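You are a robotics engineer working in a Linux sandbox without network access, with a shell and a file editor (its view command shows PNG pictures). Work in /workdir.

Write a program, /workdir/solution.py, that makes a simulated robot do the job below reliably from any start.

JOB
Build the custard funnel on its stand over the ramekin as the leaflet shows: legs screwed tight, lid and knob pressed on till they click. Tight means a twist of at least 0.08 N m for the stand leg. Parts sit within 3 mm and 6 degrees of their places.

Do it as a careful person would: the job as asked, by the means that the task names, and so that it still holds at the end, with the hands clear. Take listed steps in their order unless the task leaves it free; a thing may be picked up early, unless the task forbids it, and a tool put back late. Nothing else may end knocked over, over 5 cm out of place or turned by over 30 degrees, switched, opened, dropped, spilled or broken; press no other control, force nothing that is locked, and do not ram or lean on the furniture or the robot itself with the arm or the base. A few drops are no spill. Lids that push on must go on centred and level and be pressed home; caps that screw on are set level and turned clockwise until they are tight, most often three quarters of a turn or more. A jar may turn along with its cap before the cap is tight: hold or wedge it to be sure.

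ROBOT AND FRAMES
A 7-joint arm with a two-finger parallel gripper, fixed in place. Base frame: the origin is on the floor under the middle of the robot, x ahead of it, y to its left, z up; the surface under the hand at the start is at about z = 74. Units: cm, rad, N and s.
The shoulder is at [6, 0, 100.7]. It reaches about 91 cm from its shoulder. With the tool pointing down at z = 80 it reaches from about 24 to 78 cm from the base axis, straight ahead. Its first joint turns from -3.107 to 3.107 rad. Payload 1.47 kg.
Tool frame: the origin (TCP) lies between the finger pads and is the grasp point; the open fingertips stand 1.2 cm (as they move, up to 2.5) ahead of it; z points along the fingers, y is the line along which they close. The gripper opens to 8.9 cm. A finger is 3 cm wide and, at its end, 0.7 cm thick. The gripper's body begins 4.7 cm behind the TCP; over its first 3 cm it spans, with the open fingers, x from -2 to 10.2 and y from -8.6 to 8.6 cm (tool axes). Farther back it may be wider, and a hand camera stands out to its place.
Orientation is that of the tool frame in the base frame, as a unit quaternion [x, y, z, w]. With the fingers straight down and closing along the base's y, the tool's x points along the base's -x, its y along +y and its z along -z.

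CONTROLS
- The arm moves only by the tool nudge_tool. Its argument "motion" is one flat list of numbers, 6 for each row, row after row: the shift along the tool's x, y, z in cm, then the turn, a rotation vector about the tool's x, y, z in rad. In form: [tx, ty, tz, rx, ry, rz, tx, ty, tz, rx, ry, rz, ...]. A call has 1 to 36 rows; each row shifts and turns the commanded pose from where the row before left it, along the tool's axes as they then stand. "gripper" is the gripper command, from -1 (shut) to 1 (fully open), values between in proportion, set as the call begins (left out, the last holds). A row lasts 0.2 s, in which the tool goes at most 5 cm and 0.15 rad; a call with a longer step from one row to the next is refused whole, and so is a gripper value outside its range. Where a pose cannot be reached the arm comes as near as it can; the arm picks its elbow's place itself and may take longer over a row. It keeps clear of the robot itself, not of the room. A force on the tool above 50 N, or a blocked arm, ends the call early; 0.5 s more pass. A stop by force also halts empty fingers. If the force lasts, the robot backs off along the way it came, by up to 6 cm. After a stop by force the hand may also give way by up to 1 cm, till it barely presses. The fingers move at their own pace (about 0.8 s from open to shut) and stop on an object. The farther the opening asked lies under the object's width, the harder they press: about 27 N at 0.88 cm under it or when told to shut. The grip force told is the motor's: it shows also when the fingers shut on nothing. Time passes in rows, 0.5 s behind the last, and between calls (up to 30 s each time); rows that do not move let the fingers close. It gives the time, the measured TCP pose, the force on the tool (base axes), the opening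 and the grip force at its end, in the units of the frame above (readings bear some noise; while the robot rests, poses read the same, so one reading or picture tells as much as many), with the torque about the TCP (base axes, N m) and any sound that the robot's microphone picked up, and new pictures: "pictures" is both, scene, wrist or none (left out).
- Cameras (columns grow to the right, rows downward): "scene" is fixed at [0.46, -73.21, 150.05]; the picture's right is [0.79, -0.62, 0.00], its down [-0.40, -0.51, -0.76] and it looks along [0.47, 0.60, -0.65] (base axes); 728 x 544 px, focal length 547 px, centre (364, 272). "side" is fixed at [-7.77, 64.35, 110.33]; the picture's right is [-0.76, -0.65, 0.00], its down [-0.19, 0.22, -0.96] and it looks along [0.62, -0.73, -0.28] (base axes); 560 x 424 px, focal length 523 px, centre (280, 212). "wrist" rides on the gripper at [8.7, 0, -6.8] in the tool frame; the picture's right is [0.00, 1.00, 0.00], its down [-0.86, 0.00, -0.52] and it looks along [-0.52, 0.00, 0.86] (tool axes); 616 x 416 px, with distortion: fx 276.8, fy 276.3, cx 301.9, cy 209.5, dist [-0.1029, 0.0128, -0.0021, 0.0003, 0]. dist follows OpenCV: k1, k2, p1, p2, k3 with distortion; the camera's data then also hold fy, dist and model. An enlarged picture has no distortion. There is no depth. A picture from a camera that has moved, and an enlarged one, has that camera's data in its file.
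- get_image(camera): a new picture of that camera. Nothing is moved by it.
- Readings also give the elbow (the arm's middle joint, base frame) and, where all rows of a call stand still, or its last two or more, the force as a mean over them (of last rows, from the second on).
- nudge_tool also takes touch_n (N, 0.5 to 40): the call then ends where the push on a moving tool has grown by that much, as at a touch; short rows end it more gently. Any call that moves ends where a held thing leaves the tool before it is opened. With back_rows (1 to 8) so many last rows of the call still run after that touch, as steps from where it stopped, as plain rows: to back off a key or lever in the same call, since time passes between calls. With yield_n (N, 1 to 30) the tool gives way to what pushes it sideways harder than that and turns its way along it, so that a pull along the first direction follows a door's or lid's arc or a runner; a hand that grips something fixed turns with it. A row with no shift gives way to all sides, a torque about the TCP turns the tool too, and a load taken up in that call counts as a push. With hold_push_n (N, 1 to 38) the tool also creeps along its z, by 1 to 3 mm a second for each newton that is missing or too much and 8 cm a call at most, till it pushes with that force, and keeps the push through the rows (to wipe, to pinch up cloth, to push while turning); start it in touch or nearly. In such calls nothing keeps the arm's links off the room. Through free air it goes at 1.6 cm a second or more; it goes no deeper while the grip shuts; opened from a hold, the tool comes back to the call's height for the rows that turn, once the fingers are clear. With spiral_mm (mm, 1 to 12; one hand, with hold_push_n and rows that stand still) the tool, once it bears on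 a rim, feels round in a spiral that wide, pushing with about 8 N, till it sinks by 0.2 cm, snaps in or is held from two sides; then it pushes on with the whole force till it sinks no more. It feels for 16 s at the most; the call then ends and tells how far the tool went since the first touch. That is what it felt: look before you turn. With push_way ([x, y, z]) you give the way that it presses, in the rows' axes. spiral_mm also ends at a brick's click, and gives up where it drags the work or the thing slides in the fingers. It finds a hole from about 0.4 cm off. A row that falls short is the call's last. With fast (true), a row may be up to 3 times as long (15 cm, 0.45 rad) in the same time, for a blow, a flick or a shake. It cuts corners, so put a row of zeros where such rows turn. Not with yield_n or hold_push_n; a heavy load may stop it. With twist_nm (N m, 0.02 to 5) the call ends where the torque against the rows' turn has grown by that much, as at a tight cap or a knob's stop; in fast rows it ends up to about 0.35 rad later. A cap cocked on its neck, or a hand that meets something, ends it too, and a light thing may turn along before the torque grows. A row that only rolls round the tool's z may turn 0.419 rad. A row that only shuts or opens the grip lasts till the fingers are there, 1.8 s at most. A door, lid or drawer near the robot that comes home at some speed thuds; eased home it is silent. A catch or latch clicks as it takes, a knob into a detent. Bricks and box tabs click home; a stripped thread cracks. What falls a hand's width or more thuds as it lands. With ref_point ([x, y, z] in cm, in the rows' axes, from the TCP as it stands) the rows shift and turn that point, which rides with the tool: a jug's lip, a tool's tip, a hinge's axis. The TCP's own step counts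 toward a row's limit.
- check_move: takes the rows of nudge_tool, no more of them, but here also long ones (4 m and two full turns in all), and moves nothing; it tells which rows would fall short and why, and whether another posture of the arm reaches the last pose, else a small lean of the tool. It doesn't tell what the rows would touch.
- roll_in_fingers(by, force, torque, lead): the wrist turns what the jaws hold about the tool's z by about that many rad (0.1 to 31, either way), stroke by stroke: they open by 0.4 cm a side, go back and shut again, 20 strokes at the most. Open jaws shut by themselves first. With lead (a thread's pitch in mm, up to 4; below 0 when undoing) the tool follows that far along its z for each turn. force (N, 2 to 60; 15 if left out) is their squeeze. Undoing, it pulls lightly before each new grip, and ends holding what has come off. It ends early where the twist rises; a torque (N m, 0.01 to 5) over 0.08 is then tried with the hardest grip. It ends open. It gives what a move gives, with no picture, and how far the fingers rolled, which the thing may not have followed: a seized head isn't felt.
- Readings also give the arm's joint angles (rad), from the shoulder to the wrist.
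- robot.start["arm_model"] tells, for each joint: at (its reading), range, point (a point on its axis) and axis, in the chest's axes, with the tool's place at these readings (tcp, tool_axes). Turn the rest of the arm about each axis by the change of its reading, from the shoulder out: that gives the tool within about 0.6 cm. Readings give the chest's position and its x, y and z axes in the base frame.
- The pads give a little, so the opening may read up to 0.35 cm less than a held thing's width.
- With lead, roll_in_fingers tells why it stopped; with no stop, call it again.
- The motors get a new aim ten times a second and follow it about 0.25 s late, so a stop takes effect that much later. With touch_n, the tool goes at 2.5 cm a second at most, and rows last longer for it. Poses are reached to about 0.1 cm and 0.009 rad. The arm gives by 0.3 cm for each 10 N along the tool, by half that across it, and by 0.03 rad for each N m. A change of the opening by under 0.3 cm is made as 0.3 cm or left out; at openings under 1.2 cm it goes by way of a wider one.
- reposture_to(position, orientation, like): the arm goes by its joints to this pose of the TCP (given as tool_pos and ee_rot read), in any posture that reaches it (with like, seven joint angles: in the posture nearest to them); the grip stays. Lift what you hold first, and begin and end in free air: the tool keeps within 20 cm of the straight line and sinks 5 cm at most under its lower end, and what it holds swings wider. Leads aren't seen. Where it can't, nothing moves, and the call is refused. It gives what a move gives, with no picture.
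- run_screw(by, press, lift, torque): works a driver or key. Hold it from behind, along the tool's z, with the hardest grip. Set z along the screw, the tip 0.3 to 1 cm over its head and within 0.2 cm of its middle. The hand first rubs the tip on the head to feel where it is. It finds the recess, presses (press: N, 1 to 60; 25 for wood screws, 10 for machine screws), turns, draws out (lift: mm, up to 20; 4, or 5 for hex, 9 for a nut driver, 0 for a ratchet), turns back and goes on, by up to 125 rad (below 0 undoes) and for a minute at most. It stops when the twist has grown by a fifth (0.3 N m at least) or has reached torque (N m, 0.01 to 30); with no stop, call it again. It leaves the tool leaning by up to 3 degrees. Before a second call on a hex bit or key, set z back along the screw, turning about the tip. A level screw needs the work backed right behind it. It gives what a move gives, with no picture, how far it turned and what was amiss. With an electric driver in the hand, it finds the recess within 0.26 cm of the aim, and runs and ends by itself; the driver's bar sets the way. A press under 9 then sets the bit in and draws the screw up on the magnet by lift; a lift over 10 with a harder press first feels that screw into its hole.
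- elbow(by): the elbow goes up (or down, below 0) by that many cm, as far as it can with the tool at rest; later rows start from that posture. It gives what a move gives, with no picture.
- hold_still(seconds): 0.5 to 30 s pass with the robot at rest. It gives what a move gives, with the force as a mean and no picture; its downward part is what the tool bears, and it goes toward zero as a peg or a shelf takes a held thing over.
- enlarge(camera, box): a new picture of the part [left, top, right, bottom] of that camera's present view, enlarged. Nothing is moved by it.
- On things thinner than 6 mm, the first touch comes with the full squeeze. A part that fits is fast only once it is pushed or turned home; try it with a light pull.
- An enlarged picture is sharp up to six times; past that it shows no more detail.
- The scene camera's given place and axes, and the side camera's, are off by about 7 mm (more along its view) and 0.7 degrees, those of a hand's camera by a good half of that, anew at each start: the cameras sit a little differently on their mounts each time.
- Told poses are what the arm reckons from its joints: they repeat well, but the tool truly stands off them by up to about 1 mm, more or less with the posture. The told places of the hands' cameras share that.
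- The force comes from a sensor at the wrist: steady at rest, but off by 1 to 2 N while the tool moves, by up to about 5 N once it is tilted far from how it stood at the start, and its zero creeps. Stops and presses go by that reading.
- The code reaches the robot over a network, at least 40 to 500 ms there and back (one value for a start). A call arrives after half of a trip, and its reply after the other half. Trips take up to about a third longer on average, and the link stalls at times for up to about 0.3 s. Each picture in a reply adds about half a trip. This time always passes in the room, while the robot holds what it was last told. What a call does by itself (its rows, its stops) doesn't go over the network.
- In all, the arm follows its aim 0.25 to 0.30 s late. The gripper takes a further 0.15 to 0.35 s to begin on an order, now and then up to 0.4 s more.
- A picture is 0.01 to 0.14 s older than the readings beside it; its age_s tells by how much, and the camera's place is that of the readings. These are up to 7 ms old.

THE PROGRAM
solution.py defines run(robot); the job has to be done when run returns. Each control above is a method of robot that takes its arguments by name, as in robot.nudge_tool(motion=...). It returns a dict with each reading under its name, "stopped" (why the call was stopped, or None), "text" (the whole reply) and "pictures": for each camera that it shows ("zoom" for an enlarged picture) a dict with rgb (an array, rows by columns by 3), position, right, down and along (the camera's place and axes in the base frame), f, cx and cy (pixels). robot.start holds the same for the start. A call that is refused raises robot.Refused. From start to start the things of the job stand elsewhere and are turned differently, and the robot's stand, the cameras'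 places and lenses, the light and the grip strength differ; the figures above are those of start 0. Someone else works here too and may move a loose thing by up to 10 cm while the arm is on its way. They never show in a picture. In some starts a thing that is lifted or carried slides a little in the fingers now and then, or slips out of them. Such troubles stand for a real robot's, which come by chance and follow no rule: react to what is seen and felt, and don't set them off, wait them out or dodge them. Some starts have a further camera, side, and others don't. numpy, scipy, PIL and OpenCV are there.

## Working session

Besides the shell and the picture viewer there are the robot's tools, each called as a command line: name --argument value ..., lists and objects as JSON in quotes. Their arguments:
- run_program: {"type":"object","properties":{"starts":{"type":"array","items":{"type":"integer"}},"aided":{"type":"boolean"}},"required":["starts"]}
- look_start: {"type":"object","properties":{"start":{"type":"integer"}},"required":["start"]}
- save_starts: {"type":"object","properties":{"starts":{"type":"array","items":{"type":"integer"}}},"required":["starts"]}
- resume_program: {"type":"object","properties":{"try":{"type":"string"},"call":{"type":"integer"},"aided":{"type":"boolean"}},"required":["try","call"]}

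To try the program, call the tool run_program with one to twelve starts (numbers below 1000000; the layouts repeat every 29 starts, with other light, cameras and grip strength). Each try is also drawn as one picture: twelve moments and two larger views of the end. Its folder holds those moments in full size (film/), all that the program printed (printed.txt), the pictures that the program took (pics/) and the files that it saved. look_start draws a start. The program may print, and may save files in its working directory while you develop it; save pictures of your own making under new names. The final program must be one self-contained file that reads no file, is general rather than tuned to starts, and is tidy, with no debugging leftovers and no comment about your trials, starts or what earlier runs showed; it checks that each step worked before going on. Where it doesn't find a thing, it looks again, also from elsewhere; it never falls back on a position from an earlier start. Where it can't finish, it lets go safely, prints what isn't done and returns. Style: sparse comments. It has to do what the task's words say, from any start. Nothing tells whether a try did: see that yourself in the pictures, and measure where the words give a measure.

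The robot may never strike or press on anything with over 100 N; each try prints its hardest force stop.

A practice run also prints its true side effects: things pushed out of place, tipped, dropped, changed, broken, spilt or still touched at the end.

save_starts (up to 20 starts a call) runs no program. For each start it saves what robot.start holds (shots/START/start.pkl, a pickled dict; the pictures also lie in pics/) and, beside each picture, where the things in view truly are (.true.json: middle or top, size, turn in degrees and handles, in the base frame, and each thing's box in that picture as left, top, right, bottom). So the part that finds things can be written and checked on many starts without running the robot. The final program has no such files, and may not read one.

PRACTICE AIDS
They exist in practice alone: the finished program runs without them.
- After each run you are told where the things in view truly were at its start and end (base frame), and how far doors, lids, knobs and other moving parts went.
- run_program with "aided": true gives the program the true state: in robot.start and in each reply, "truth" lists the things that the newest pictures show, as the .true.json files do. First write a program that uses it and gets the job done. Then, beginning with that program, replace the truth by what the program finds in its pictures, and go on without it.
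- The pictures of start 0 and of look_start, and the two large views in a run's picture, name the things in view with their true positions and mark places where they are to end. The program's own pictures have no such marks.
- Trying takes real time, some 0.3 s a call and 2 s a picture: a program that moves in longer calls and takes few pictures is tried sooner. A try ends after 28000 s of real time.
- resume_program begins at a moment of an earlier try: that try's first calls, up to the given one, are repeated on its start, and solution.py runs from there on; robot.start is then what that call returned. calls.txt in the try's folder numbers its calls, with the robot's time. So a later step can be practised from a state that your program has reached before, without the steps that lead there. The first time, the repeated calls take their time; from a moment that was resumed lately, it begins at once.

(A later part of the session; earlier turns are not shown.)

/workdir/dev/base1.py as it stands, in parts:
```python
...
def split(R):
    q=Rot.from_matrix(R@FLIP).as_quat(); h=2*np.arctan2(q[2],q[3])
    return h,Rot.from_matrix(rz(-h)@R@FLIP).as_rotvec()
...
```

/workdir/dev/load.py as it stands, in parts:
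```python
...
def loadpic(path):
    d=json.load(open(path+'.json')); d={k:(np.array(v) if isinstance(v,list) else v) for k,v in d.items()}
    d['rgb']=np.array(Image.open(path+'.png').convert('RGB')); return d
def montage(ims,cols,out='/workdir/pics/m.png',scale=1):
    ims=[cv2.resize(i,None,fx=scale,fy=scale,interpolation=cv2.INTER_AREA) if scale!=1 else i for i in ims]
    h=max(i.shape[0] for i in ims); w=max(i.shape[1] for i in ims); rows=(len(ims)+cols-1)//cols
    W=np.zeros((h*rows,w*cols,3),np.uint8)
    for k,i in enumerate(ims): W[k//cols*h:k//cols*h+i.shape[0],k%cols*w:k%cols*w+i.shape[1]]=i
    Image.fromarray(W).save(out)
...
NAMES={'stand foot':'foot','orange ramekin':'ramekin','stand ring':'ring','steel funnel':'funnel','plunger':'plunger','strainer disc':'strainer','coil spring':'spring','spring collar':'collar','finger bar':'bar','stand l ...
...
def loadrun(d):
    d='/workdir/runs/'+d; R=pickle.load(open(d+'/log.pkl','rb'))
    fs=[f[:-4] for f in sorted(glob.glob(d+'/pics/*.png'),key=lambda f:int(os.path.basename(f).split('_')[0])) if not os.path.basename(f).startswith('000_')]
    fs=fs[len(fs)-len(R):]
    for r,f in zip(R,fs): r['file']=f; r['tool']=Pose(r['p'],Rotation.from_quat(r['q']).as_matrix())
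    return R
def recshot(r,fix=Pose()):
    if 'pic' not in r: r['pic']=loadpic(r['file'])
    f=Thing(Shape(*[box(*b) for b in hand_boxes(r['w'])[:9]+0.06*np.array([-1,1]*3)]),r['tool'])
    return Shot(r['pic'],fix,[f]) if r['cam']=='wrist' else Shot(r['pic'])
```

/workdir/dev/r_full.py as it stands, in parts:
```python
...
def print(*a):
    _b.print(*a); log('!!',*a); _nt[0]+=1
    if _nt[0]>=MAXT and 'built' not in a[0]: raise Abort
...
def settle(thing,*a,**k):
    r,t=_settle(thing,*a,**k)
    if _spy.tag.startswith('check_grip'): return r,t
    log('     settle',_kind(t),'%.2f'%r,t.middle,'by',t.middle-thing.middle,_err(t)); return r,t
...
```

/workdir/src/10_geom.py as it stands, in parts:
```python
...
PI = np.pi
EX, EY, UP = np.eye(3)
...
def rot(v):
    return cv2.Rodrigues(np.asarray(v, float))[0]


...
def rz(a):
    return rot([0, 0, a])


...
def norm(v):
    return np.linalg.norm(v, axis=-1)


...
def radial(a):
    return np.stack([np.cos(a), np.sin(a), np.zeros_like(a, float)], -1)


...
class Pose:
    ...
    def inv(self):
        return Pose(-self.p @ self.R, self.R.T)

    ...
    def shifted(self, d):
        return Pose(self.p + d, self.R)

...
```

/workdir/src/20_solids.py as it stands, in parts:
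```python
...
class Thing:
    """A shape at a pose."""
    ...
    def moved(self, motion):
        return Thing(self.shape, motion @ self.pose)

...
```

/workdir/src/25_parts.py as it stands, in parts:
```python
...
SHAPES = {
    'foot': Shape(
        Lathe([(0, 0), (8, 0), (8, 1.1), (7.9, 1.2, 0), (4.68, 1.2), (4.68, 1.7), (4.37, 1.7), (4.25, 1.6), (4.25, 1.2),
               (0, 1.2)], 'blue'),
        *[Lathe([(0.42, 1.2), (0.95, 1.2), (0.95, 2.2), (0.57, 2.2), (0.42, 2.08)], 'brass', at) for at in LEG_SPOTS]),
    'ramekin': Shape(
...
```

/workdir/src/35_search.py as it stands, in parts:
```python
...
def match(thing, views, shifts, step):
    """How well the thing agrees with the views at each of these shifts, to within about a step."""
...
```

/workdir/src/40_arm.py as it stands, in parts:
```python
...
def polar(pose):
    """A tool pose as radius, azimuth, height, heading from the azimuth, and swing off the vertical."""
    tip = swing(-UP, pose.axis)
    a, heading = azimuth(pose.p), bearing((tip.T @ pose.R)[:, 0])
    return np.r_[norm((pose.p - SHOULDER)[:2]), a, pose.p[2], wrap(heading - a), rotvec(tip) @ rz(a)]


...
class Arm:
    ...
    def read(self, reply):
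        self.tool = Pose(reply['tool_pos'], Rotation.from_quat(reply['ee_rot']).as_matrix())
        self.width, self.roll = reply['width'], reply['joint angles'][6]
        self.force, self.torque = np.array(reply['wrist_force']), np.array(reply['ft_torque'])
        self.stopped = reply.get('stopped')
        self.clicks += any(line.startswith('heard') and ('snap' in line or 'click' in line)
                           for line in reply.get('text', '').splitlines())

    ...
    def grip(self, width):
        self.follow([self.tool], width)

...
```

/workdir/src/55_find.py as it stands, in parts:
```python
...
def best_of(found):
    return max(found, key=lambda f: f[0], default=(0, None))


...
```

```bash
cd /workdir && for f in runs/020_start*/out.txt runs/019_start*/out.txt; do grep -h "> check_grip" $f | sed -E "s/^ +> check_grip //; s/ cpu.*//; s/ +/ /g" | awk -v r=${f:5:11} '{print r, $0}'; done > /tmp/cg.txt; wc -l /tmp/cg.txt; python3 - <<'EOF'
import re,numpy as np
rows=[]
for l in open('/tmp/cg.txt'):
    m=re.match(r'(\S+) (\w+)( \d)? by \[([^\]]*)\] err \[([^\]]*)\] tilt ([\d.]+)/([\d.]+)',l)
    if not m: continue
    by=np.array(m.group(4).split(),float); err=np.array(m.group(5).split(),float)
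    rows.append((m.group(1),m.group(2),by,err,float(m.group(6)),float(m.group(7))))
for r in rows:
    if r[5]>1.5 or r[2][2]<-0.45: print(r[0],r[1],r[2],r[3],r[4],r[5])
print()
for k in sorted({r[1] for r in rows}):
    E=np.array([r[3] for r in rows if r[1]==k and r[0].startswith('020') and abs(r[3]).max()<2]); 
    print(k,len(E),'xy rms %.2f max %.2f'%(np.sqrt((E[:,:2]**2).sum(1).mean()),np.hypot(E[:,0],E[:,1]).max()),'z mean %.2f sd %.2f min %.2f max %.2f'%(E[:,2].mean(),E[:,2].std(),E[:,2].min(),E[:,2].max()),'tilt max',max(r[4] for r in rows if r[1]==k and r[0].startswith('020')))
EOF
```

```text
386 /tmp/cg.txt
020_start30 ramekin [0.01 0.09 0.09] [-0.04 -0.04  0.12] 2.4 2.0
020_start30 leg [ 0.14 -0.08 -0.98] [ 0.12 -0.08 -0.12] 0.2 0.0
020_start30 leg [ 0.07 -0.11 -0.51] [ 0.17 -0.13 -0.4 ] 0.7 0.0
020_start30 leg [ 0.12 -0.09 -0.51] [ 0.25 -0.13 -0.44] 0.6 0.0
020_start30 spring [ 0.06  0.03 -0.08] [ 0.03 -0.14  0.24] 8.5 8.0
020_start30 bar [ 0.04 -0.07 -0.51] [-0.89  0.92 -0.51] 10.0 3.0
020_start30 bar [ 0.01 -0.02  0.03] [-0.85  1.   -0.2 ] 0.8 10.0
020_start30 bar [ 0.02 -0.01 -0.05] [-0.88  0.97 -0.32] 0.6 9.0
020_start30 bar [ 0.02 -0.06 -0.08] [-0.82  0.92 -0.32] 2.8 10.0
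020_start30 bar [-0.11 -0.03  0.23] [ 0.77 -0.93 -0.26] 1.0 7.0
020_start30 bar [-0.04  0.   -0.02] [ 0.66 -0.89 -0.16] 0.5 8.0
020_start30 bar [-0.09 -0.1  -0.11] [-0.8   0.83 -0.22] 0.6 8.0
020_start30 bar [ 0.03 -0.    0.13] [-0.81  0.77 -0.24] 1.2 8.0
020_start30 bar [-0.09 -0.1  -0.13] [ 0.7  -0.87 -0.26] 2.8 9.0
020_start30 bar [-0.01  0.04  0.03] [ 0.64 -0.94 -0.26] 0.4 7.0
020_start45 ramekin [ 0.02 -0.03  0.02] [-0.02 -0.1   0.15] 2.7 3.0
020_start48 ramekin [0.11 0.17 0.03] [0.1 0.2 0.1] 2.2 2.0
020_start48 spring [0.05 0.09 0.31] [0.13 0.16 0.36] 9.0 8.0
020_start48 bar [ 0.02  0.18 -0.15] [ 0.03  0.13 -0.03] 1.5 3.0
020_start58 ramekin [0.04 0.04 0.12] [-0.06  0.04  0.07] 1.6 2.0
020_start60 ramekin [0.01 0.09 0.04] [0.05 0.02 0.15] 2.4 2.0
020_start60 spring [-0.01  0.07  0.  ] [-0.08  0.13  0.01] 0.6 2.0
020_start63 ramekin [ 0.03 -0.08 -0.08] [-0.06 -0.09  0.19] 2.8 3.0
020_start64 ramekin [ 0.03 -0.07  0.03] [ 0.04 -0.06  0.09] 2.4 3.0
020_start64 ring [-0.01 -0.02  0.01] [-0.04 -0.17 -0.04] 0.6 2.0
020_start64 spring [ 0.07 -0.05 -0.12] [-0.12 -0.17  0.03] 8.6 9.0
020_start65 ramekin [ 0.09  0.06 -0.09] [ 0.17 -0.12  0.1 ] 2.0 2.0
020_start68 ramekin [ 0.11 -0.07  0.04] [ 0.14 -0.11  0.09] 2.0 2.0
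020_start68 spring [-0.06 -0.01  0.34] [-0.22 -0.09  0.68] 17.5 9.0
020_start68 spring [ 0.02 -0.01  0.  ] [-0.36  0.01  0.65] 9.5 26.0
020_start68 spring [ 0.05 -0.01 -0.02] [-0.43  0.08  0.49] 0.5 36.0
020_start68 spring [0.09 0.01 0.39] [-0.15  0.28  0.94] 1.0 35.0
020_start68 spring [-0.02 -0.02  0.39] [-0.15  0.3   1.31] 0.3 35.0
020_start68 spring [-0.06  0.14 -0.08] [-0.27  0.42  1.23] 16.5 35.0
020_start68 spring [ 0.08 -0.23  0.27] [-0.05 -0.1   1.56] 17.2 19.0
020_start68 spring [-0.05  0.14 -0.02] [-0.27  0.43  1.52] 8.9 36.0
020_start68 spring [ 0.11 -0.15  0.35] [-0.12  0.05  1.93] 9.1 26.0
020_start69 ramekin [0.2  0.   0.06] [ 0.18 -0.05  0.09] 2.2 3.0
020_start69 lid [-0.01  0.05 -0.87] [ 0.09 -0.01  0.05] 0.3 0.0
020_start69 bar [-0.01 -0.13 -0.08] [ 0.02 -0.08 -0.05] 1.9 3.0
020_start69 knob [-0.08  0.04  0.09] [ 0.03  0.04 -0.03] 4.0 4.0
020_start70 ramekin [ 0.19 -0.15  0.02] [ 0.11 -0.13  0.17] 2.3 2.0
020_start70 knob [-0.11 -0.02  0.15] [-0.06 -0.11 -0.04] 4.8 6.0

bar 26 xy rms 0.75 max 1.31 z mean -0.15 sd 0.13 min -0.51 max 0.04 tilt max 10.0
collar 18 xy rms 0.20 max 0.35 z mean -0.09 sd 0.09 min -0.26 max 0.03 tilt max 1.2
funnel 20 xy rms 0.15 max 0.26 z mean -0.04 sd 0.06 min -0.18 max 0.07 tilt max 1.3
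knob 16 xy rms 0.20 max 0.32 z mean -0.13 sd 0.09 min -0.34 max -0.03 tilt max 4.8
leg 80 xy rms 0.15 max 0.29 z mean 0.01 sd 0.16 min -0.48 max 0.27 tilt max 1.2
lid 18 xy rms 0.14 max 0.22 z mean 0.03 sd 0.05 min -0.10 max 0.10 tilt max 0.7
plunger 20 xy rms 0.14 max 0.26 z mean 0.07 sd 0.07 min -0.13 max 0.18 tilt max 1.0
ramekin 22 xy rms 0.15 max 0.26 z mean 0.12 sd 0.04 min 0.07 max 0.19 tilt max 2.8
ring 22 xy rms 0.15 max 0.27 z mean 0.02 sd 0.06 min -0.14 max 0.11 tilt max 1.6
spring 28 xy rms 0.25 max 0.51 z mean 0.49 sd 0.53 min -0.09 max 1.93 tilt max 17.5
strainer 24 xy rms 0.15 max 0.22 z mean 0.00 sd 0.06 min -0.19 max 0.06 tilt max 1.0
```

```bash
cd /workdir && cat dev/show.py; python3 - <<'EOF'
exec(open('/workdir/dev/load.py').read())
ims=[]
for run in ('020_start30','020_start48','020_start64','020_start68','020_start45','020_start60'):
    R=loadrun(run); rs=[r for r in R if r['tag']=='check_grip spring'][:2]
    for r in rs:
        t=[t for t in r['truth'] if t['name']=='coil spring']
        print(run,r['id'],r['w'],r['p'],np.round(polar(r['tool']),2),t)
        ims.append(loadpic(r['file'])['rgb'])
montage(ims,4,scale=0.6)
EOF
```

```text
# show.py RUN id_from id_to [name] : montage of logged pictures, prints the truth of one thing
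exec(open('/workdir/dev/load.py').read())
R=loadrun(sys.argv[1]); a,b=int(sys.argv[2]),int(sys.argv[3]); ims=[]
for r in R:
    if a<=int(r['id'].split('_')[0])<=b:
        im=loadpic(r['file'])['rgb'].copy(); cv2.putText(im,r['id']+' '+r['tag'],(5,20),0,0.6,(255,255,0),2); ims.append(im)
        if len(sys.argv)>4: print(r['id'],r['tag'],[(t['centre'],t['yaw'],t['tilt'],t['foot_top_z']) for t in r['truth'] or [] if NAMES.get(t['name'])==sys.argv[4]])
montage(ims[:12],3 if len(ims)>4 else 2,scale=0.66 if len(ims)>4 else 1)
020_start30 319_zoom 1.25 [37.25, 38.0, 103.9] [ 49.2    0.88 103.9   -0.12  -0.    -0.01   0.  ] [{'name': 'coil spring', 'centre': [37.3, 38.0, 101.4], 'size': [1.2, 1.2, 3.2], 'yaw': 129.0, 'tilt': 0, 'foot_top_z': [99.8, 103.0]}]
020_start30 322_zoom 1.25 [36.91, 37.78, 101.67] [ 48.81   0.89 101.67  -0.12  -0.04  -0.14   0.  ] [{'name': 'coil spring', 'centre': [37.2, 38.0, 99.2], 'size': [1.2, 1.2, 3.2], 'yaw': 129.0, 'tilt': 8, 'foot_top_z': [97.5, 100.9]}]
020_start48 439_zoom 1.15 [56.71, 30.89, 103.81] [ 59.38   0.55 103.81  -0.16  -0.    -0.01   0.  ] [{'name': 'coil spring', 'centre': [56.6, 30.8, 101.3], 'size': [1.2, 1.2, 3.2], 'yaw': 42.0, 'tilt': 0, 'foot_top_z': [99.7, 102.9]}]
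020_start48 442_zoom 1.15 [56.64, 30.73, 101.86] [ 59.23   0.55 101.86  -0.16  -0.03  -0.14   0.  ] [{'name': 'coil spring', 'centre': [56.8, 30.8, 99.4], 'size': [1.2, 1.2, 3.2], 'yaw': 42.0, 'tilt': 8, 'foot_top_z': [97.7, 101.1]}]
020_start64 376_zoom 1.24 [41.68, -16.05, 103.94] [ 39.12  -0.42 103.94   0.05   0.01   0.     0.  ] [{'name': 'coil spring', 'centre': [41.7, -16.0, 101.5], 'size': [1.2, 1.2, 3.2], 'yaw': 69.0, 'tilt': 1, 'foot_top_z': [99.9, 103.1]}]
020_start64 379_zoom 1.24 [41.42, -15.92, 101.71] [ 38.83  -0.42 101.71   0.06  -0.01  -0.15   0.  ] [{'name': 'coil spring', 'centre': [41.8, -16.0, 99.4], 'size': [1.2, 1.2, 3.2], 'yaw': 69.0, 'tilt': 9, 'foot_top_z': [97.7, 101.1]}]
020_start68 343_zoom 1.22 [46.18, -17.36, 103.95] [ 43.77  -0.41 103.95   0.02  -0.    -0.21   0.  ] [{'name': 'coil spring', 'centre': [46.2, -17.3, 101.4], 'size': [1.2, 1.2, 3.2], 'yaw': 142.0, 'tilt': 0, 'foot_top_z': [99.8, 103.0]}]
020_start68 346_zoom 1.22 [45.95, -17.34, 101.71] [ 43.55  -0.41 101.71   0.02   0.02  -0.36   0.  ] [{'name': 'coil spring', 'centre': [46.3, -17.4, 99.2], 'size': [1.2, 1.2, 3.2], 'yaw': 142.0, 'tilt': 9, 'foot_top_z': [97.5, 100.9]}]
020_start45 322_zoom 1.22 [48.06, -8.48, 104.05] [ 42.91  -0.2  104.05  -0.14   0.     0.01   0.  ] [{'name': 'coil spring', 'centre': [48.1, -8.5, 101.7], 'size': [1.2, 1.2, 3.2], 'yaw': 31.0, 'tilt': 1, 'foot_top_z': [100.0, 103.3]}]
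020_start45 325_zoom 1.22 [48.1, -8.34, 101.96] [ 42.92  -0.2  101.96  -0.15  -0.     0.     0.  ] [{'name': 'coil spring', 'centre': [48.1, -8.3, 99.6], 'size': [1.2, 1.2, 3.2], 'yaw': 31.0, 'tilt': 0, 'foot_top_z': [98.0, 101.2]}]
020_start60 324_zoom 1.25 [53.87, -2.15, 103.9] [ 47.92  -0.04 103.9   -0.06  -0.     0.     0.  ] [{'name': 'coil spring', 'centre': [54.0, -2.2, 101.5], 'size': [1.2, 1.2, 3.2], 'yaw': -137.0, 'tilt': 0, 'foot_top_z': [99.9, 103.1]}]
020_start60 327_zoom 1.25 [54.2, -2.34, 101.9] [ 48.26  -0.05 101.9   -0.06  -0.01   0.03   0.  ] [{'name': 'coil spring', 'centre': [54.2, -2.3, 99.5], 'size': [1.2, 1.2, 3.2], 'yaw': -137.0, 'tilt': 2, 'foot_top_z': [97.8, 101.1]}]
```

View /workdir/pics/m.png

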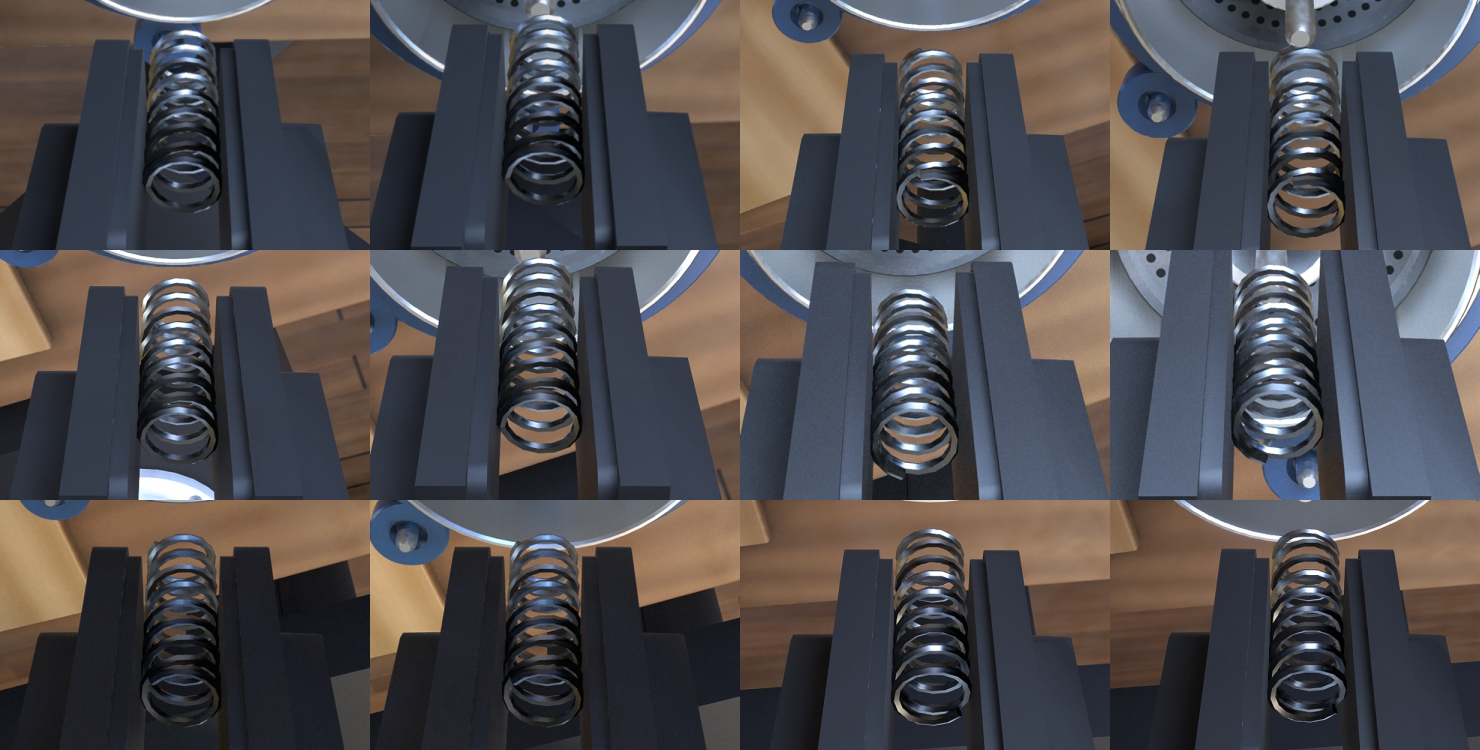

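```bash
cd /workdir && cat > dev/t_grip.py <<'EOF'
exec(open('/workdir/dev/load.py').read())
import re
from multiprocessing import Pool
def vec(s): return np.array(s.split(),float)
def cases(run):
    R=loadrun(run); byn={int(r['id'].split('_')[0]):r for r in R}
    S=pickle.load(open(f'/workdir/runs/{run}/states.pkl','rb')); d=next(iter(S.values())); fix=Pose(d['fix'][0],rot(d['fix'][1]))
    L=open(f'/workdir/runs/{run}/out.txt').read().split('\n'); out=[]; grips=[]
    for i,l in enumerate(L):
        if "{'gripper': -1.0}" in l and 'settle' in L[i-2] and 'choose_hold' in L[i-4]:
            n=int(re.search(r'#(\d+)',l).group(1)); p=vec(re.search(r'\} \[([^\]]*)\]',l).group(1))
            p0=vec(re.search(r'\} \[([^\]]*)\]',L[i-1]).group(1))
            m=re.match(r'\s+settle (\w+) [\d.]+ \[([^\]]*)\].*tilt ([\d.]+)',L[i-2])
            if not m: continue
            grips.append((n,m.group(1),vec(m.group(2)),float(m.group(3)),p0,p,vec(re.search(r'contact \[([^\]]*)\]',L[i-4]).group(1))))
    for r in R:
        if not r['tag'].startswith('check_grip'): continue
        n=int(r['id'].split('_')[0]); g=[g for g in grips if g[0]<n]
        if not g: continue
        n0,kind,mid,tilt,p0,p,contact=g[-1]
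        if kind!=r['tag'].split()[1] or tilt>3: continue
        h=byn.get(n0-2)
        if not h: continue
        T=[t for t in h['truth'] if NAMES.get(t['name'])==kind]
        T2=[t for t in r['truth'] if NAMES.get(t['name'])==kind]
        if not T or not T2: continue
        t=min(T,key=lambda t:norm(np.array(t['centre'])-mid)); y=np.radians(t['yaw'])+(PI/2 if kind=='ring' else 0)
        shape=SHAPES[kind]; seen=Pose(mid-shape.middle,rz(y)); tool=Pose(p,h['tool'].R)
        if norm(np.array(t['centre'])-mid)>(1.5 if kind=='ring' else 0.6): continue
        slip=(tool.inv@Pose(p0,tool.R))(contact)-contact
        taken=Thing(shape,(tool.inv@seen).shifted(-slip*EY))
        m=taken.moved(r['tool']).middle
        u=min(T2,key=lambda u:norm(np.array(u['centre'])-m)); c=np.array(u['centre'])
        if kind=='ring': c=c-0.93*radial(np.radians(u['yaw']+90))
        out.append((run,r,kind,taken,contact,c,fix,u['tilt']))
    return out
def variant(name,taken,frame,shots):
    if name=='prior': return 0,taken
    xy,z0,turn,pen=name
    found=[]
    for slide in np.arange(-0.4,3,0.4):
        still=abs(slide)<0.01
        rating,t=settle(taken.moved(Pose(-slide*UP)),shots,[xy,xy,z0 if still else 0.15,turn,turn,turn],0.25,frame=frame)
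        found.append((rating-pen*(not still)-0.01*abs(slide),t))
    return best_of(found)
V=['prior',(0.05,0.12,0.03,0),(0.03,0.04,0.015,0.03),(0.015,0.03,0.008,0.03),(0.015,0.15,0.008,0.0),(0.008,0.03,0.004,0.03)]
def one(run):
    res=[]
    for run,r,kind,taken,contact,c,fix,tilt in cases(run):
        shots=[recshot(r,fix)]; t0=taken.moved(r['tool']); frame=Pose(r['tool'](contact))
        row=[]
        for v in V:
            rating,t=variant(v,t0,frame,shots); row.append(np.r_[(t.middle-c)[:2]@r['tool'].R[:2,:2],(t.middle-c)[2],np.degrees(t.pose.tilt)-tilt,rating])
        res.append((run,r['id'],kind,np.array(row))); del r['pic']
    return res
if __name__=='__main__':
    runs=[os.path.basename(d) for d in sorted(glob.glob('/workdir/runs/020_start*')+glob.glob('/workdir/runs/019_start*')) if os.path.exists(d+'/log.pkl')]
    res=sum(Pool(4).map(one,runs),[]); pickle.dump(res,open('/tmp/grip.pkl','wb'))
    for k in sorted({r[2] for r in res}):
        E=np.array([r[3] for r in res if r[2]==k]); print(k,len(E))
        for i,v in enumerate(V): print('   %-28s'%str(v),'mean',E[:,i,:4].mean(0).round(2),'sd',E[:,i,:4].std(0).round(2),'max',abs(E[:,i,:4]).max(0).round(2),'rate min %.2f'%E[:,i,4].min())
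EOF
nproc; time python3 dev/t_grip.py
```

```text
2
bar 21
   prior                        mean [-0.01 -0.01  0.02  0.35] sd [0.11 0.08 0.08 0.55] max [0.26 0.16 0.17 1.62] rate min 0.00
   (0.05, 0.12, 0.03, 0)        mean [-0.05 -0.01 -0.04  0.42] sd [0.1  0.08 0.09 0.48] max [0.21 0.14 0.21 1.5 ] rate min 0.63
   (0.03, 0.04, 0.015, 0.03)    mean [-0.03 -0.01 -0.01  0.52] sd [0.1  0.08 0.1  0.53] max [0.24 0.14 0.24 1.5 ] rate min 0.61
   (0.015, 0.03, 0.008, 0.03)   mean [-0.02 -0.01 -0.    0.48] sd [0.11 0.07 0.11 0.57] max [0.26 0.13 0.26 1.65] rate min 0.43
   (0.015, 0.15, 0.008, 0.0)    mean [-0.01 -0.01 -0.    0.53] sd [0.11 0.07 0.11 0.49] max [0.25 0.13 0.23 1.62] rate min 0.43
   (0.008, 0.03, 0.004, 0.03)   mean [-0.01 -0.01  0.01  0.4 ] sd [0.11 0.08 0.12 0.55] max [0.27 0.15 0.25 1.67] rate min 0.25
collar 23
   prior                        mean [-0.02  0.    0.02 -0.15] sd [0.1  0.07 0.09 0.5 ] max [0.16 0.17 0.26 0.93] rate min 0.00
   (0.05, 0.12, 0.03, 0)        mean [-0.07  0.03 -0.04 -0.16] sd [0.1  0.08 0.08 0.48] max [0.23 0.22 0.22 0.92] rate min 0.47
   (0.03, 0.04, 0.015, 0.03)    mean [-0.03  0.03  0.01 -0.19] sd [0.09 0.08 0.08 0.39] max [0.17 0.21 0.18 0.76] rate min 0.46
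   (0.015, 0.03, 0.008, 0.03)   mean [-0.02  0.02  0.02 -0.13] sd [0.09 0.07 0.08 0.44] max [0.16 0.19 0.17 0.95] rate min 0.44
   (0.015, 0.15, 0.008, 0.0)    mean [-0.02  0.02  0.02 -0.08] sd [0.1  0.07 0.08 0.45] max [0.17 0.19 0.17 0.85] rate min 0.45
   (0.008, 0.03, 0.004, 0.03)   mean [-0.02  0.01 -0.1  -0.15] sd [0.1  0.07 0.59 0.49] max [0.16 0.17 2.85 0.94] rate min 0.18
funnel 25
   prior                        mean [-0.01  0.06  0.06 -0.14] sd [0.06 0.11 0.12 0.47] max [0.13 0.26 0.36 0.84] rate min 0.00
   (0.05, 0.12, 0.03, 0)        mean [-0.07  0.03 -0.05 -0.02] sd [0.08 0.12 0.07 0.62] max [0.21 0.24 0.19 0.95] rate min 0.51
   (0.03, 0.04, 0.015, 0.03)    mean [-0.06  0.02 -0.04 -0.05] sd [0.07 0.09 0.08 0.62] max [0.19 0.22 0.23 1.23] rate min 0.51
   (0.015, 0.03, 0.008, 0.03)   mean [-0.05  0.04 -0.04 -0.03] sd [0.07 0.09 0.09 0.54] max [0.18 0.22 0.26 0.94] rate min 0.48
   (0.015, 0.15, 0.008, 0.0)    mean [-0.06  0.05 -0.06 -0.06] sd [0.07 0.1  0.09 0.53] max [0.18 0.25 0.24 0.86] rate min 0.50
   (0.008, 0.03, 0.004, 0.03)   mean [-0.04  0.05 -0.06 -0.16] sd [0.07 0.1  0.09 0.44] max [0.16 0.27 0.25 0.8 ] rate min 0.46
knob 20
   prior                        mean [-0.03  0.01 -0.14  0.1 ] sd [0.1  0.12 0.07 1.91] max [0.24 0.23 0.27 5.17] rate min 0.00
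   (0.05, 0.12, 0.03, 0)        mean [-0.11  0.01 -0.12  0.06] sd [0.1  0.09 0.1  0.6 ] max [0.29 0.21 0.4  1.37] rate min 0.57
   (0.03, 0.04, 0.015, 0.03)    mean [-0.09  0.01 -0.1  -0.03] sd [0.09 0.09 0.08 1.18] max [0.27 0.21 0.3  3.79] rate min 0.51
   (0.015, 0.03, 0.008, 0.03)   mean [-0.06  0.02 -0.07  0.03] sd [0.1  0.1  0.08 1.93] max [0.25 0.2  0.3  5.33] rate min 0.24
   (0.015, 0.15, 0.008, 0.0)    mean [-0.05  0.02 -0.05  0.11] sd [0.1  0.1  0.1  1.96] max [0.24 0.2  0.32 5.29] rate min 0.25
   (0.008, 0.03, 0.004, 0.03)   mean [-0.04  0.01 -0.05  0.1 ] sd [0.1  0.12 0.09 1.92] max [0.24 0.22 0.31 5.2 ] rate min 0.20
leg 119
   prior                        mean [-0.04  0.    0.26  0.92] sd [0.26 0.07 0.45 1.94] max [ 1.22  0.23  1.87 12.08] rate min 0.00
   (0.05, 0.12, 0.03, 0)        mean [-0.03 -0.02  0.07  0.37] sd [0.09 0.09 0.15 0.81] max [0.41 0.24 0.87 4.52] rate min 0.47
   (0.03, 0.04, 0.015, 0.03)    mean [-0.05 -0.02  0.05  0.54] sd [0.16 0.09 0.22 1.42] max [ 1.    0.24  1.55 10.08] rate min 0.40
   (0.015, 0.03, 0.008, 0.03)   mean [-0.05 -0.02  0.08  0.83] sd [0.23 0.08 0.2  1.83] max [ 1.09  0.24  1.18 11.13] rate min 0.33
   (0.015, 0.15, 0.008, 0.0)    mean [-0.05 -0.02  0.09  0.84] sd [0.23 0.08 0.23 1.83] max [ 1.09  0.24  1.18 11.13] rate min 0.36
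   (0.008, 0.03, 0.004, 0.03)   mean [-0.04 -0.01  0.14  0.95] sd [0.25 0.08 0.31 1.91] max [ 1.22  0.24  1.78 12.07] rate min 0.25
lid 18
   prior                        mean [-0.03 -0.01  0.1   0.22] sd [0.1  0.07 0.3  0.46] max [0.24 0.15 0.98 0.83] rate min 0.00
   (0.05, 0.12, 0.03, 0)        mean [-0.03  0.01  0.02  0.08] sd [0.09 0.09 0.05 0.59] max [0.15 0.18 0.12 0.92] rate min 0.61
   (0.03, 0.04, 0.015, 0.03)    mean [-0.03  0.01  0.02  0.15] sd [0.09 0.09 0.05 0.6 ] max [0.16 0.18 0.11 0.9 ] rate min 0.61
   (0.015, 0.03, 0.008, 0.03)   mean [-0.03  0.01  0.02  0.3 ] sd [0.1  0.08 0.05 0.64] max [0.23 0.17 0.11 1.31] rate min 0.47
   (0.015, 0.15, 0.008, 0.0)    mean [-0.03  0.01  0.02  0.28] sd [0.1  0.08 0.06 0.65] max [0.24 0.17 0.12 1.27] rate min 0.47
   (0.008, 0.03, 0.004, 0.03)   mean [-0.03  0.    0.02  0.2 ] sd [0.1  0.07 0.07 0.52] max [0.25 0.16 0.18 0.88] rate min 0.37
plunger 25
   prior                        mean [ 0.04 -0.    0.06  0.17] sd [0.11 0.08 0.09 0.53] max [0.23 0.21 0.36 0.94] rate min 0.00
   (0.05, 0.12, 0.03, 0)        mean [0.03 0.02 0.01 0.2 ] sd [0.1  0.1  0.14 0.4 ] max [0.18 0.26 0.35 0.95] rate min 0.48
   (0.03, 0.04, 0.015, 0.03)    mean [0.04 0.02 0.04 0.16] sd [0.1  0.09 0.1  0.39] max [0.22 0.26 0.32 0.91] rate min 0.45
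   (0.015, 0.03, 0.008, 0.03)   mean [0.03 0.02 0.02 0.18] sd [0.09 0.09 0.08 0.39] max [0.18 0.25 0.22 0.76] rate min 0.45
   (0.015, 0.15, 0.008, 0.0)    mean [0.03 0.02 0.02 0.21] sd [0.09 0.09 0.1  0.4 ] max [0.19 0.25 0.19 0.81] rate min 0.45
   (0.008, 0.03, 0.004, 0.03)   mean [0.03 0.02 0.01 0.19] sd [0.09 0.08 0.11 0.45] max [0.19 0.25 0.48 1.02] rate min 0.41
ramekin 30
   prior                        mean [-0.03  0.06  0.18  0.06] sd [0.08 0.06 0.13 2.12] max [0.21 0.21 0.66 3.77] rate min 0.00
   (0.05, 0.12, 0.03, 0)        mean [ 0.08  0.    0.12 -0.08] sd [0.09 0.08 0.04 0.55] max [0.24 0.14 0.21 1.65] rate min 0.53
   (0.03, 0.04, 0.015, 0.03)    mean [ 0.06  0.02  0.08 -0.35] sd [0.08 0.06 0.06 1.1 ] max [0.23 0.13 0.17 2.58] rate min 0.43
   (0.015, 0.03, 0.008, 0.03)   mean [ 0.03  0.03  0.04 -0.38] sd [0.08 0.06 0.07 1.64] max [0.21 0.14 0.16 2.8 ] rate min 0.31
   (0.015, 0.15, 0.008, 0.0)    mean [ 0.02  0.04  0.03 -0.37] sd [0.08 0.06 0.09 1.8 ] max [0.18 0.17 0.26 3.51] rate min 0.34
   (0.008, 0.03, 0.004, 0.03)   mean [-0.02  0.05 -0.01 -0.17] sd [0.08 0.06 0.09 2.1 ] max [0.17 0.21 0.21 3.71] rate min 0.31
ring 23
   prior                        mean [-0.06  0.01  0.03  0.3 ] sd [0.07 0.06 0.06 0.37] max [0.19 0.14 0.16 0.8 ] rate min 0.00
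   (0.05, 0.12, 0.03, 0)        mean [ 0.01 -0.01  0.02  0.15] sd [0.1  0.1  0.06 0.53] max [0.24 0.17 0.14 1.35] rate min 0.48
   (0.03, 0.04, 0.015, 0.03)    mean [ 0.01 -0.    0.02  0.11] sd [0.1  0.08 0.06 0.51] max [0.25 0.16 0.12 1.08] rate min 0.47
   (0.015, 0.03, 0.008, 0.03)   mean [0.   0.01 0.02 0.17] sd [0.1  0.07 0.08 0.45] max [0.25 0.15 0.22 0.92] rate min 0.45
   (0.015, 0.15, 0.008, 0.0)    mean [0.   0.01 0.03 0.19] sd [0.1  0.07 0.09 0.49] max [0.25 0.15 0.19 1.17] rate min 0.47
   (0.008, 0.03, 0.004, 0.03)   mean [-0.02  0.01  0.02  0.19] sd [0.08 0.07 0.08 0.35] max [0.18 0.14 0.2  0.9 ] rate min 0.36
spring 32
   prior                        mean [ 0.02  0.03 -0.01  0.32] sd [0.11 0.07 0.08 0.43] max [0.33 0.16 0.21 1.12] rate min 0.00
   (0.05, 0.12, 0.03, 0)        mean [0.03 0.03 0.11 0.65] sd [0.1  0.08 0.3  0.86] max [0.34 0.18 1.08 2.7 ] rate min 0.33
   (0.03, 0.04, 0.015, 0.03)    mean [0.03 0.03 0.04 0.42] sd [0.1  0.07 0.14 0.55] max [0.33 0.17 0.39 1.33] rate min 0.24
   (0.015, 0.03, 0.008, 0.03)   mean [0.02 0.03 0.02 0.32] sd [0.11 0.07 0.13 0.46] max [0.33 0.16 0.39 1.15] rate min 0.16
   (0.015, 0.15, 0.008, 0.0)    mean [0.02 0.03 0.05 0.34] sd [0.11 0.07 0.27 0.45] max [0.33 0.16 0.7  1.14] rate min 0.15
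   (0.008, 0.03, 0.004, 0.03)   mean [0.02 0.03 0.03 0.32] sd [0.11 0.07 0.12 0.43] max [0.33 0.16 0.38 1.14] rate min 0.15
strainer 29
   prior                        mean [-0.   -0.01  0.07  0.36] sd [0.09 0.07 0.12 0.4 ] max [0.18 0.15 0.49 1.11] rate min 0.00
   (0.05, 0.12, 0.03, 0)        mean [-0.05  0.02  0.01  0.2 ] sd [0.09 0.09 0.06 0.47] max [0.19 0.2  0.18 0.94] rate min 0.55
   (0.03, 0.04, 0.015, 0.03)    mean [-0.04  0.01  0.03  0.38] sd [0.09 0.08 0.05 0.5 ] max [0.17 0.17 0.16 1.49] rate min 0.53
   (0.015, 0.03, 0.008, 0.03)   mean [-0.02  0.    0.04  0.75] sd [0.08 0.07 0.07 0.61] max [0.17 0.15 0.19 2.07] rate min 0.39
   (0.015, 0.15, 0.008, 0.0)    mean [-0.03  0.    0.03  0.78] sd [0.09 0.07 0.07 0.62] max [0.17 0.15 0.19 2.07] rate min 0.42
   (0.008, 0.03, 0.004, 0.03)   mean [-0.01 -0.01  0.08  0.44] sd [0.09 0.06 0.11 0.43] max [0.17 0.15 0.34 1.14] rate min 0.18
real	4m15.759s
user	7m57.666s
sys	0m3.317s
```

```bash
cd /workdir && python3 - <<'EOF'
import pickle,numpy as np
np.set_printoptions(precision=2,suppress=True,linewidth=200)
res=pickle.load(open('/tmp/grip.pkl','rb'))
for r in res:
    E=r[3]
    if (abs(E[0,3])>2 and r[2]!='ramekin') or abs(E[0,2])>0.4 or abs(E[0,0])>0.3: print(r[0],r[1],r[2],E[0,:4],E[1],E[2])
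EOF
```

```text
019_start30 112_zoom leg [-0.28 -0.04  1.78 -2.15] [-0.03 -0.16 -0.87 -1.8   0.57] [-0.1  -0.16 -0.87 -2.24  0.56]
019_start30 145_zoom leg [-0.73 -0.03  1.87  1.71] [-0.13 -0.16 -0.4   1.29  0.61] [-0.31 -0.15 -0.38 -0.33  0.57]
019_start30 178_zoom leg [-0.98 -0.1   1.21  3.32] [-0.22 -0.14 -0.09  0.12  0.67] [-0.34 -0.12 -1.55 -1.01  0.57]
019_start30 211_zoom leg [-0.88 -0.07  1.33  7.49] [-0.14 -0.08 -0.06  0.64  0.63] [-0.51 -0.08  0.1   4.02  0.57]
019_start30 244_zoom leg [-1.06 -0.08  1.32  8.36] [-0.39 -0.02  0.18  2.08  0.66] [-0.62 -0.04  0.21  4.39  0.55]
019_start30 277_zoom leg [-1.11 -0.13  1.65 10.66] [-0.41 -0.02  0.36  4.17  0.67] [-0.73 -0.05  0.45  7.19  0.54]
019_start30 310_zoom leg [-1.22 -0.09  1.67 12.08] [-0.41  0.04  0.36  4.52  0.62] [-1.    0.01  0.57 10.08  0.4 ]
019_start42 036_zoom ramekin [-0.13  0.06  0.43 -0.94] [ 0.17 -0.02  0.02 -0.28  0.58] [ 0.11 -0.01 -0.02 -0.86  0.47]
019_start45 036_zoom ramekin [-0.04 -0.05  0.66 -1.93] [ 0.02  0.01  0.09 -1.11  0.53] [ 0.04 -0.03  0.11 -1.22  0.45]
019_start45 065_zoom leg [-0.12  0.04  0.91  0.49] [-0.11 -0.05  0.1   0.56  0.64] [-0.12 -0.04  0.09  0.6   0.61]
019_start45 098_zoom leg [-0.14  0.06  0.98  1.51] [-0.03 -0.05  0.05  0.59  0.64] [-0.05 -0.05  0.04  0.62  0.61]
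019_start45 131_zoom leg [-0.2   0.03  1.01  2.35] [ 0.01 -0.08  0.1   0.46  0.68] [-0.01 -0.08  0.09  0.62  0.65]
019_start45 164_zoom leg [-0.37 -0.09  1.07  2.8 ] [-0.03 -0.09  0.16  0.11  0.64] [-0.2  -0.08  0.17  1.37  0.6 ]
019_start45 197_zoom leg [-0.41 -0.03  1.05  5.17] [0.04 0.02 0.14 0.7  0.54] [-0.23  0.01  0.22  3.45  0.5 ]
019_start45 230_zoom leg [-0.3   0.03  1.06  4.78] [0.05 0.06 0.18 1.28 0.5 ] [-0.17  0.06  0.25  3.51  0.45]
019_start45 263_zoom leg [-0.32  0.    1.29  4.1 ] [0.   0.07 0.21 1.01 0.53] [-0.18  0.07  0.25  2.79  0.5 ]
019_start48 125_zoom leg [ 0.17 -0.07  0.43  1.54] [-0.02  0.06  0.06  0.46  0.68] [0.   0.05 0.07 0.25 0.63]
019_start48 158_zoom leg [ 0.2  -0.09  0.47  2.19] [ 0.01 -0.    0.07  0.18  0.69] [ 0.07 -0.01  0.47  0.79  0.63]
019_start48 191_zoom leg [0.19 0.   0.73 2.67] [0.01 0.1  0.01 0.54 0.69] [ 0.04  0.1  -0.02  0.99  0.63]
019_start48 224_zoom leg [ 0.18 -0.05  0.82  3.43] [ 0.14 -0.01 -0.17  2.96  0.47] [ 0.15 -0.01 -0.18  3.08  0.44]
019_start48 346_zoom leg [0.15 0.06 0.85 0.18] [0.06 0.07 0.25 0.99 0.68] [0.06 0.07 0.24 0.88 0.64]
019_start48 379_zoom leg [0.12 0.12 0.9  0.65] [0.06 0.11 0.12 0.95 0.69] [0.04 0.11 0.08 0.89 0.66]
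020_start30 060_zoom leg [-0.03  0.02  0.87  0.27] [-0.08 -0.1  -0.08  0.26  0.65] [-0.06 -0.09 -0.04  0.35  0.61]
020_start30 063_zoom leg [-0.08  0.03  0.87 -0.37] [-0.13 -0.12 -0.1  -0.69  0.66] [-0.1  -0.11 -0.03 -0.57  0.62]
020_start65 136_zoom leg [0.12 0.15 0.4  0.03] [0.12 0.04 0.12 0.21 0.57] [0.11 0.04 0.06 0.16 0.55]
020_start65 139_zoom leg [0.06 0.13 0.43 0.46] [0.07 0.05 0.   0.34 0.59] [0.07 0.05 0.   0.36 0.56]
020_start69 326_zoom strainer [ 0.09 -0.01  0.47  0.43] [ 0.07 -0.07  0.07  0.19  0.65] [ 0.07 -0.06  0.06  0.07  0.62]
020_start69 329_zoom strainer [ 0.07 -0.03  0.49  0.58] [ 0.04 -0.06  0.02  0.25  0.64] [ 0.04 -0.06  0.02  0.36  0.6 ]
020_start69 401_zoom lid [ 0.12 -0.02  0.92  0.14] [ 0.1  -0.02  0.07  0.27  0.65] [ 0.09 -0.02  0.04  0.38  0.62]
020_start69 404_zoom lid [ 0.05 -0.13  0.98 -0.58] [ 0.06 -0.07  0.09 -0.86  0.66] [ 0.07 -0.08  0.11 -0.84  0.63]
020_start69 452_zoom knob [ 0.12 -0.04 -0.13 -3.45] [ 0.03 -0.05 -0.02  0.04  0.6 ] [ 0.03 -0.05 -0.02 -1.98  0.55]
020_start69 455_zoom knob [ 0.12 -0.   -0.13  3.17] [ 0.02 -0.02 -0.   -0.66  0.59] [ 0.03 -0.01 -0.01  1.02  0.51]
020_start70 331_zoom spring [ 0.33  0.08 -0.19  0.41] [0.34 0.08 0.16 0.19 0.36] [0.33 0.08 0.14 0.15 0.33]
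020_start70 429_zoom knob [ 0.09  0.18 -0.19 -5.17] [-0.02  0.13 -0.06 -1.37  0.57] [-0.02  0.14 -0.07 -3.79  0.56]
020_start70 432_zoom knob [ 0.11  0.23 -0.22  4.52] [ 0.02  0.1  -0.09 -0.38  0.6 ] [ 0.02  0.11 -0.09  1.55  0.55]
```

```bash
cd /workdir && python3 - <<'EOF'
exec(open('/workdir/dev/load.py').read())
ims=[]
for run in ('020_start30','020_start48','020_start64'):
    R=loadrun(run); rs=[r for r in R if r['tag'] in('examine bar','fetch bar','check_grip bar')][:4]
    for r in rs:
        ims.append(loadpic(r['file'])['rgb'])
montage(ims,4,scale=0.6)
EOF
```

```text
(no output)
```

View /workdir/pics/m.png

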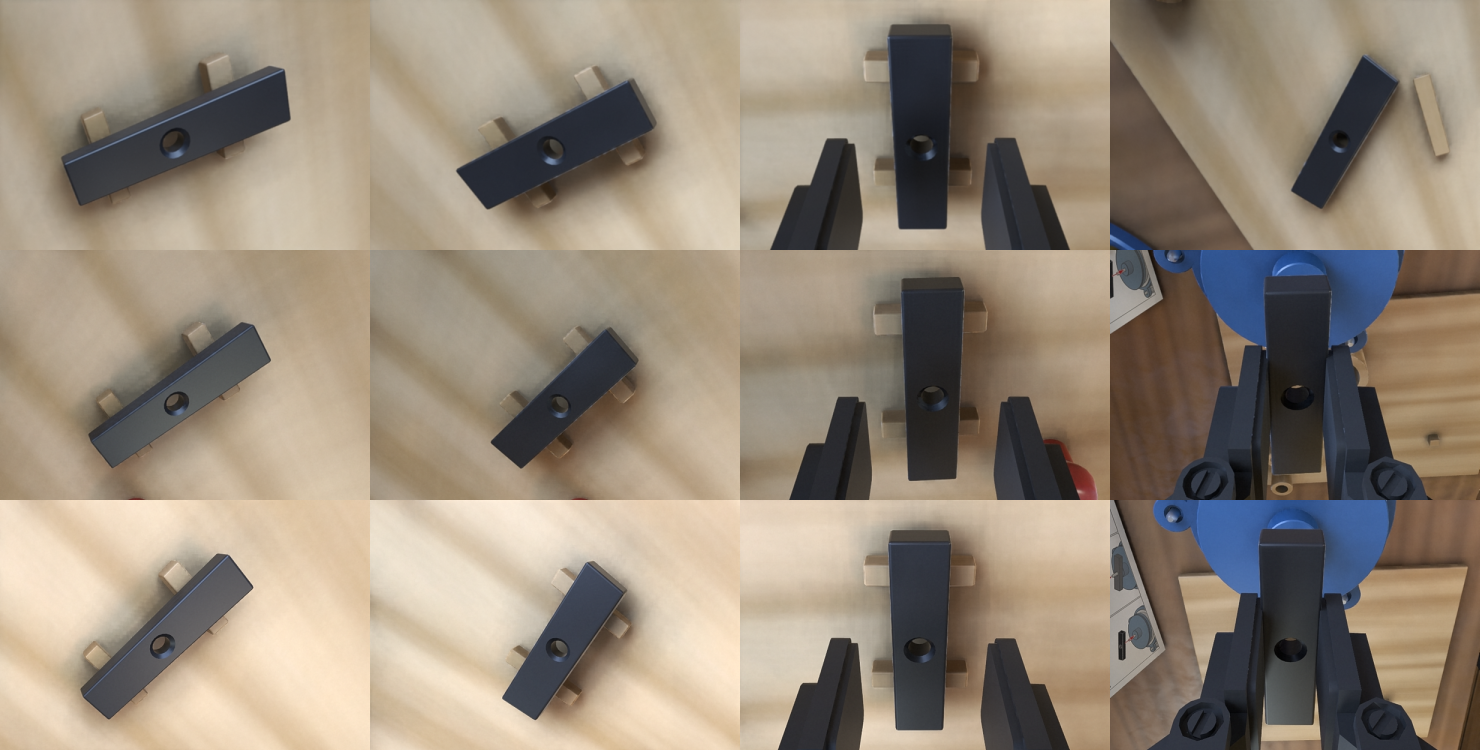

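```bash
cd /workdir && python3 - <<'EOF'
exec(open('/workdir/dev/load.py').read())
ims=[]
for run in ('020_start48','020_start64'):
    R=loadrun(run); rs=[r for r in R if r['tag'] in('examine collar','fetch collar')][:3]+[r for r in R if r['tag'] in('fetch ring',)][:1]
    for r in rs:
        ims.append(loadpic(r['file'])['rgb'])
montage(ims,4,scale=0.55)
EOF
```

```text
(no output)
```

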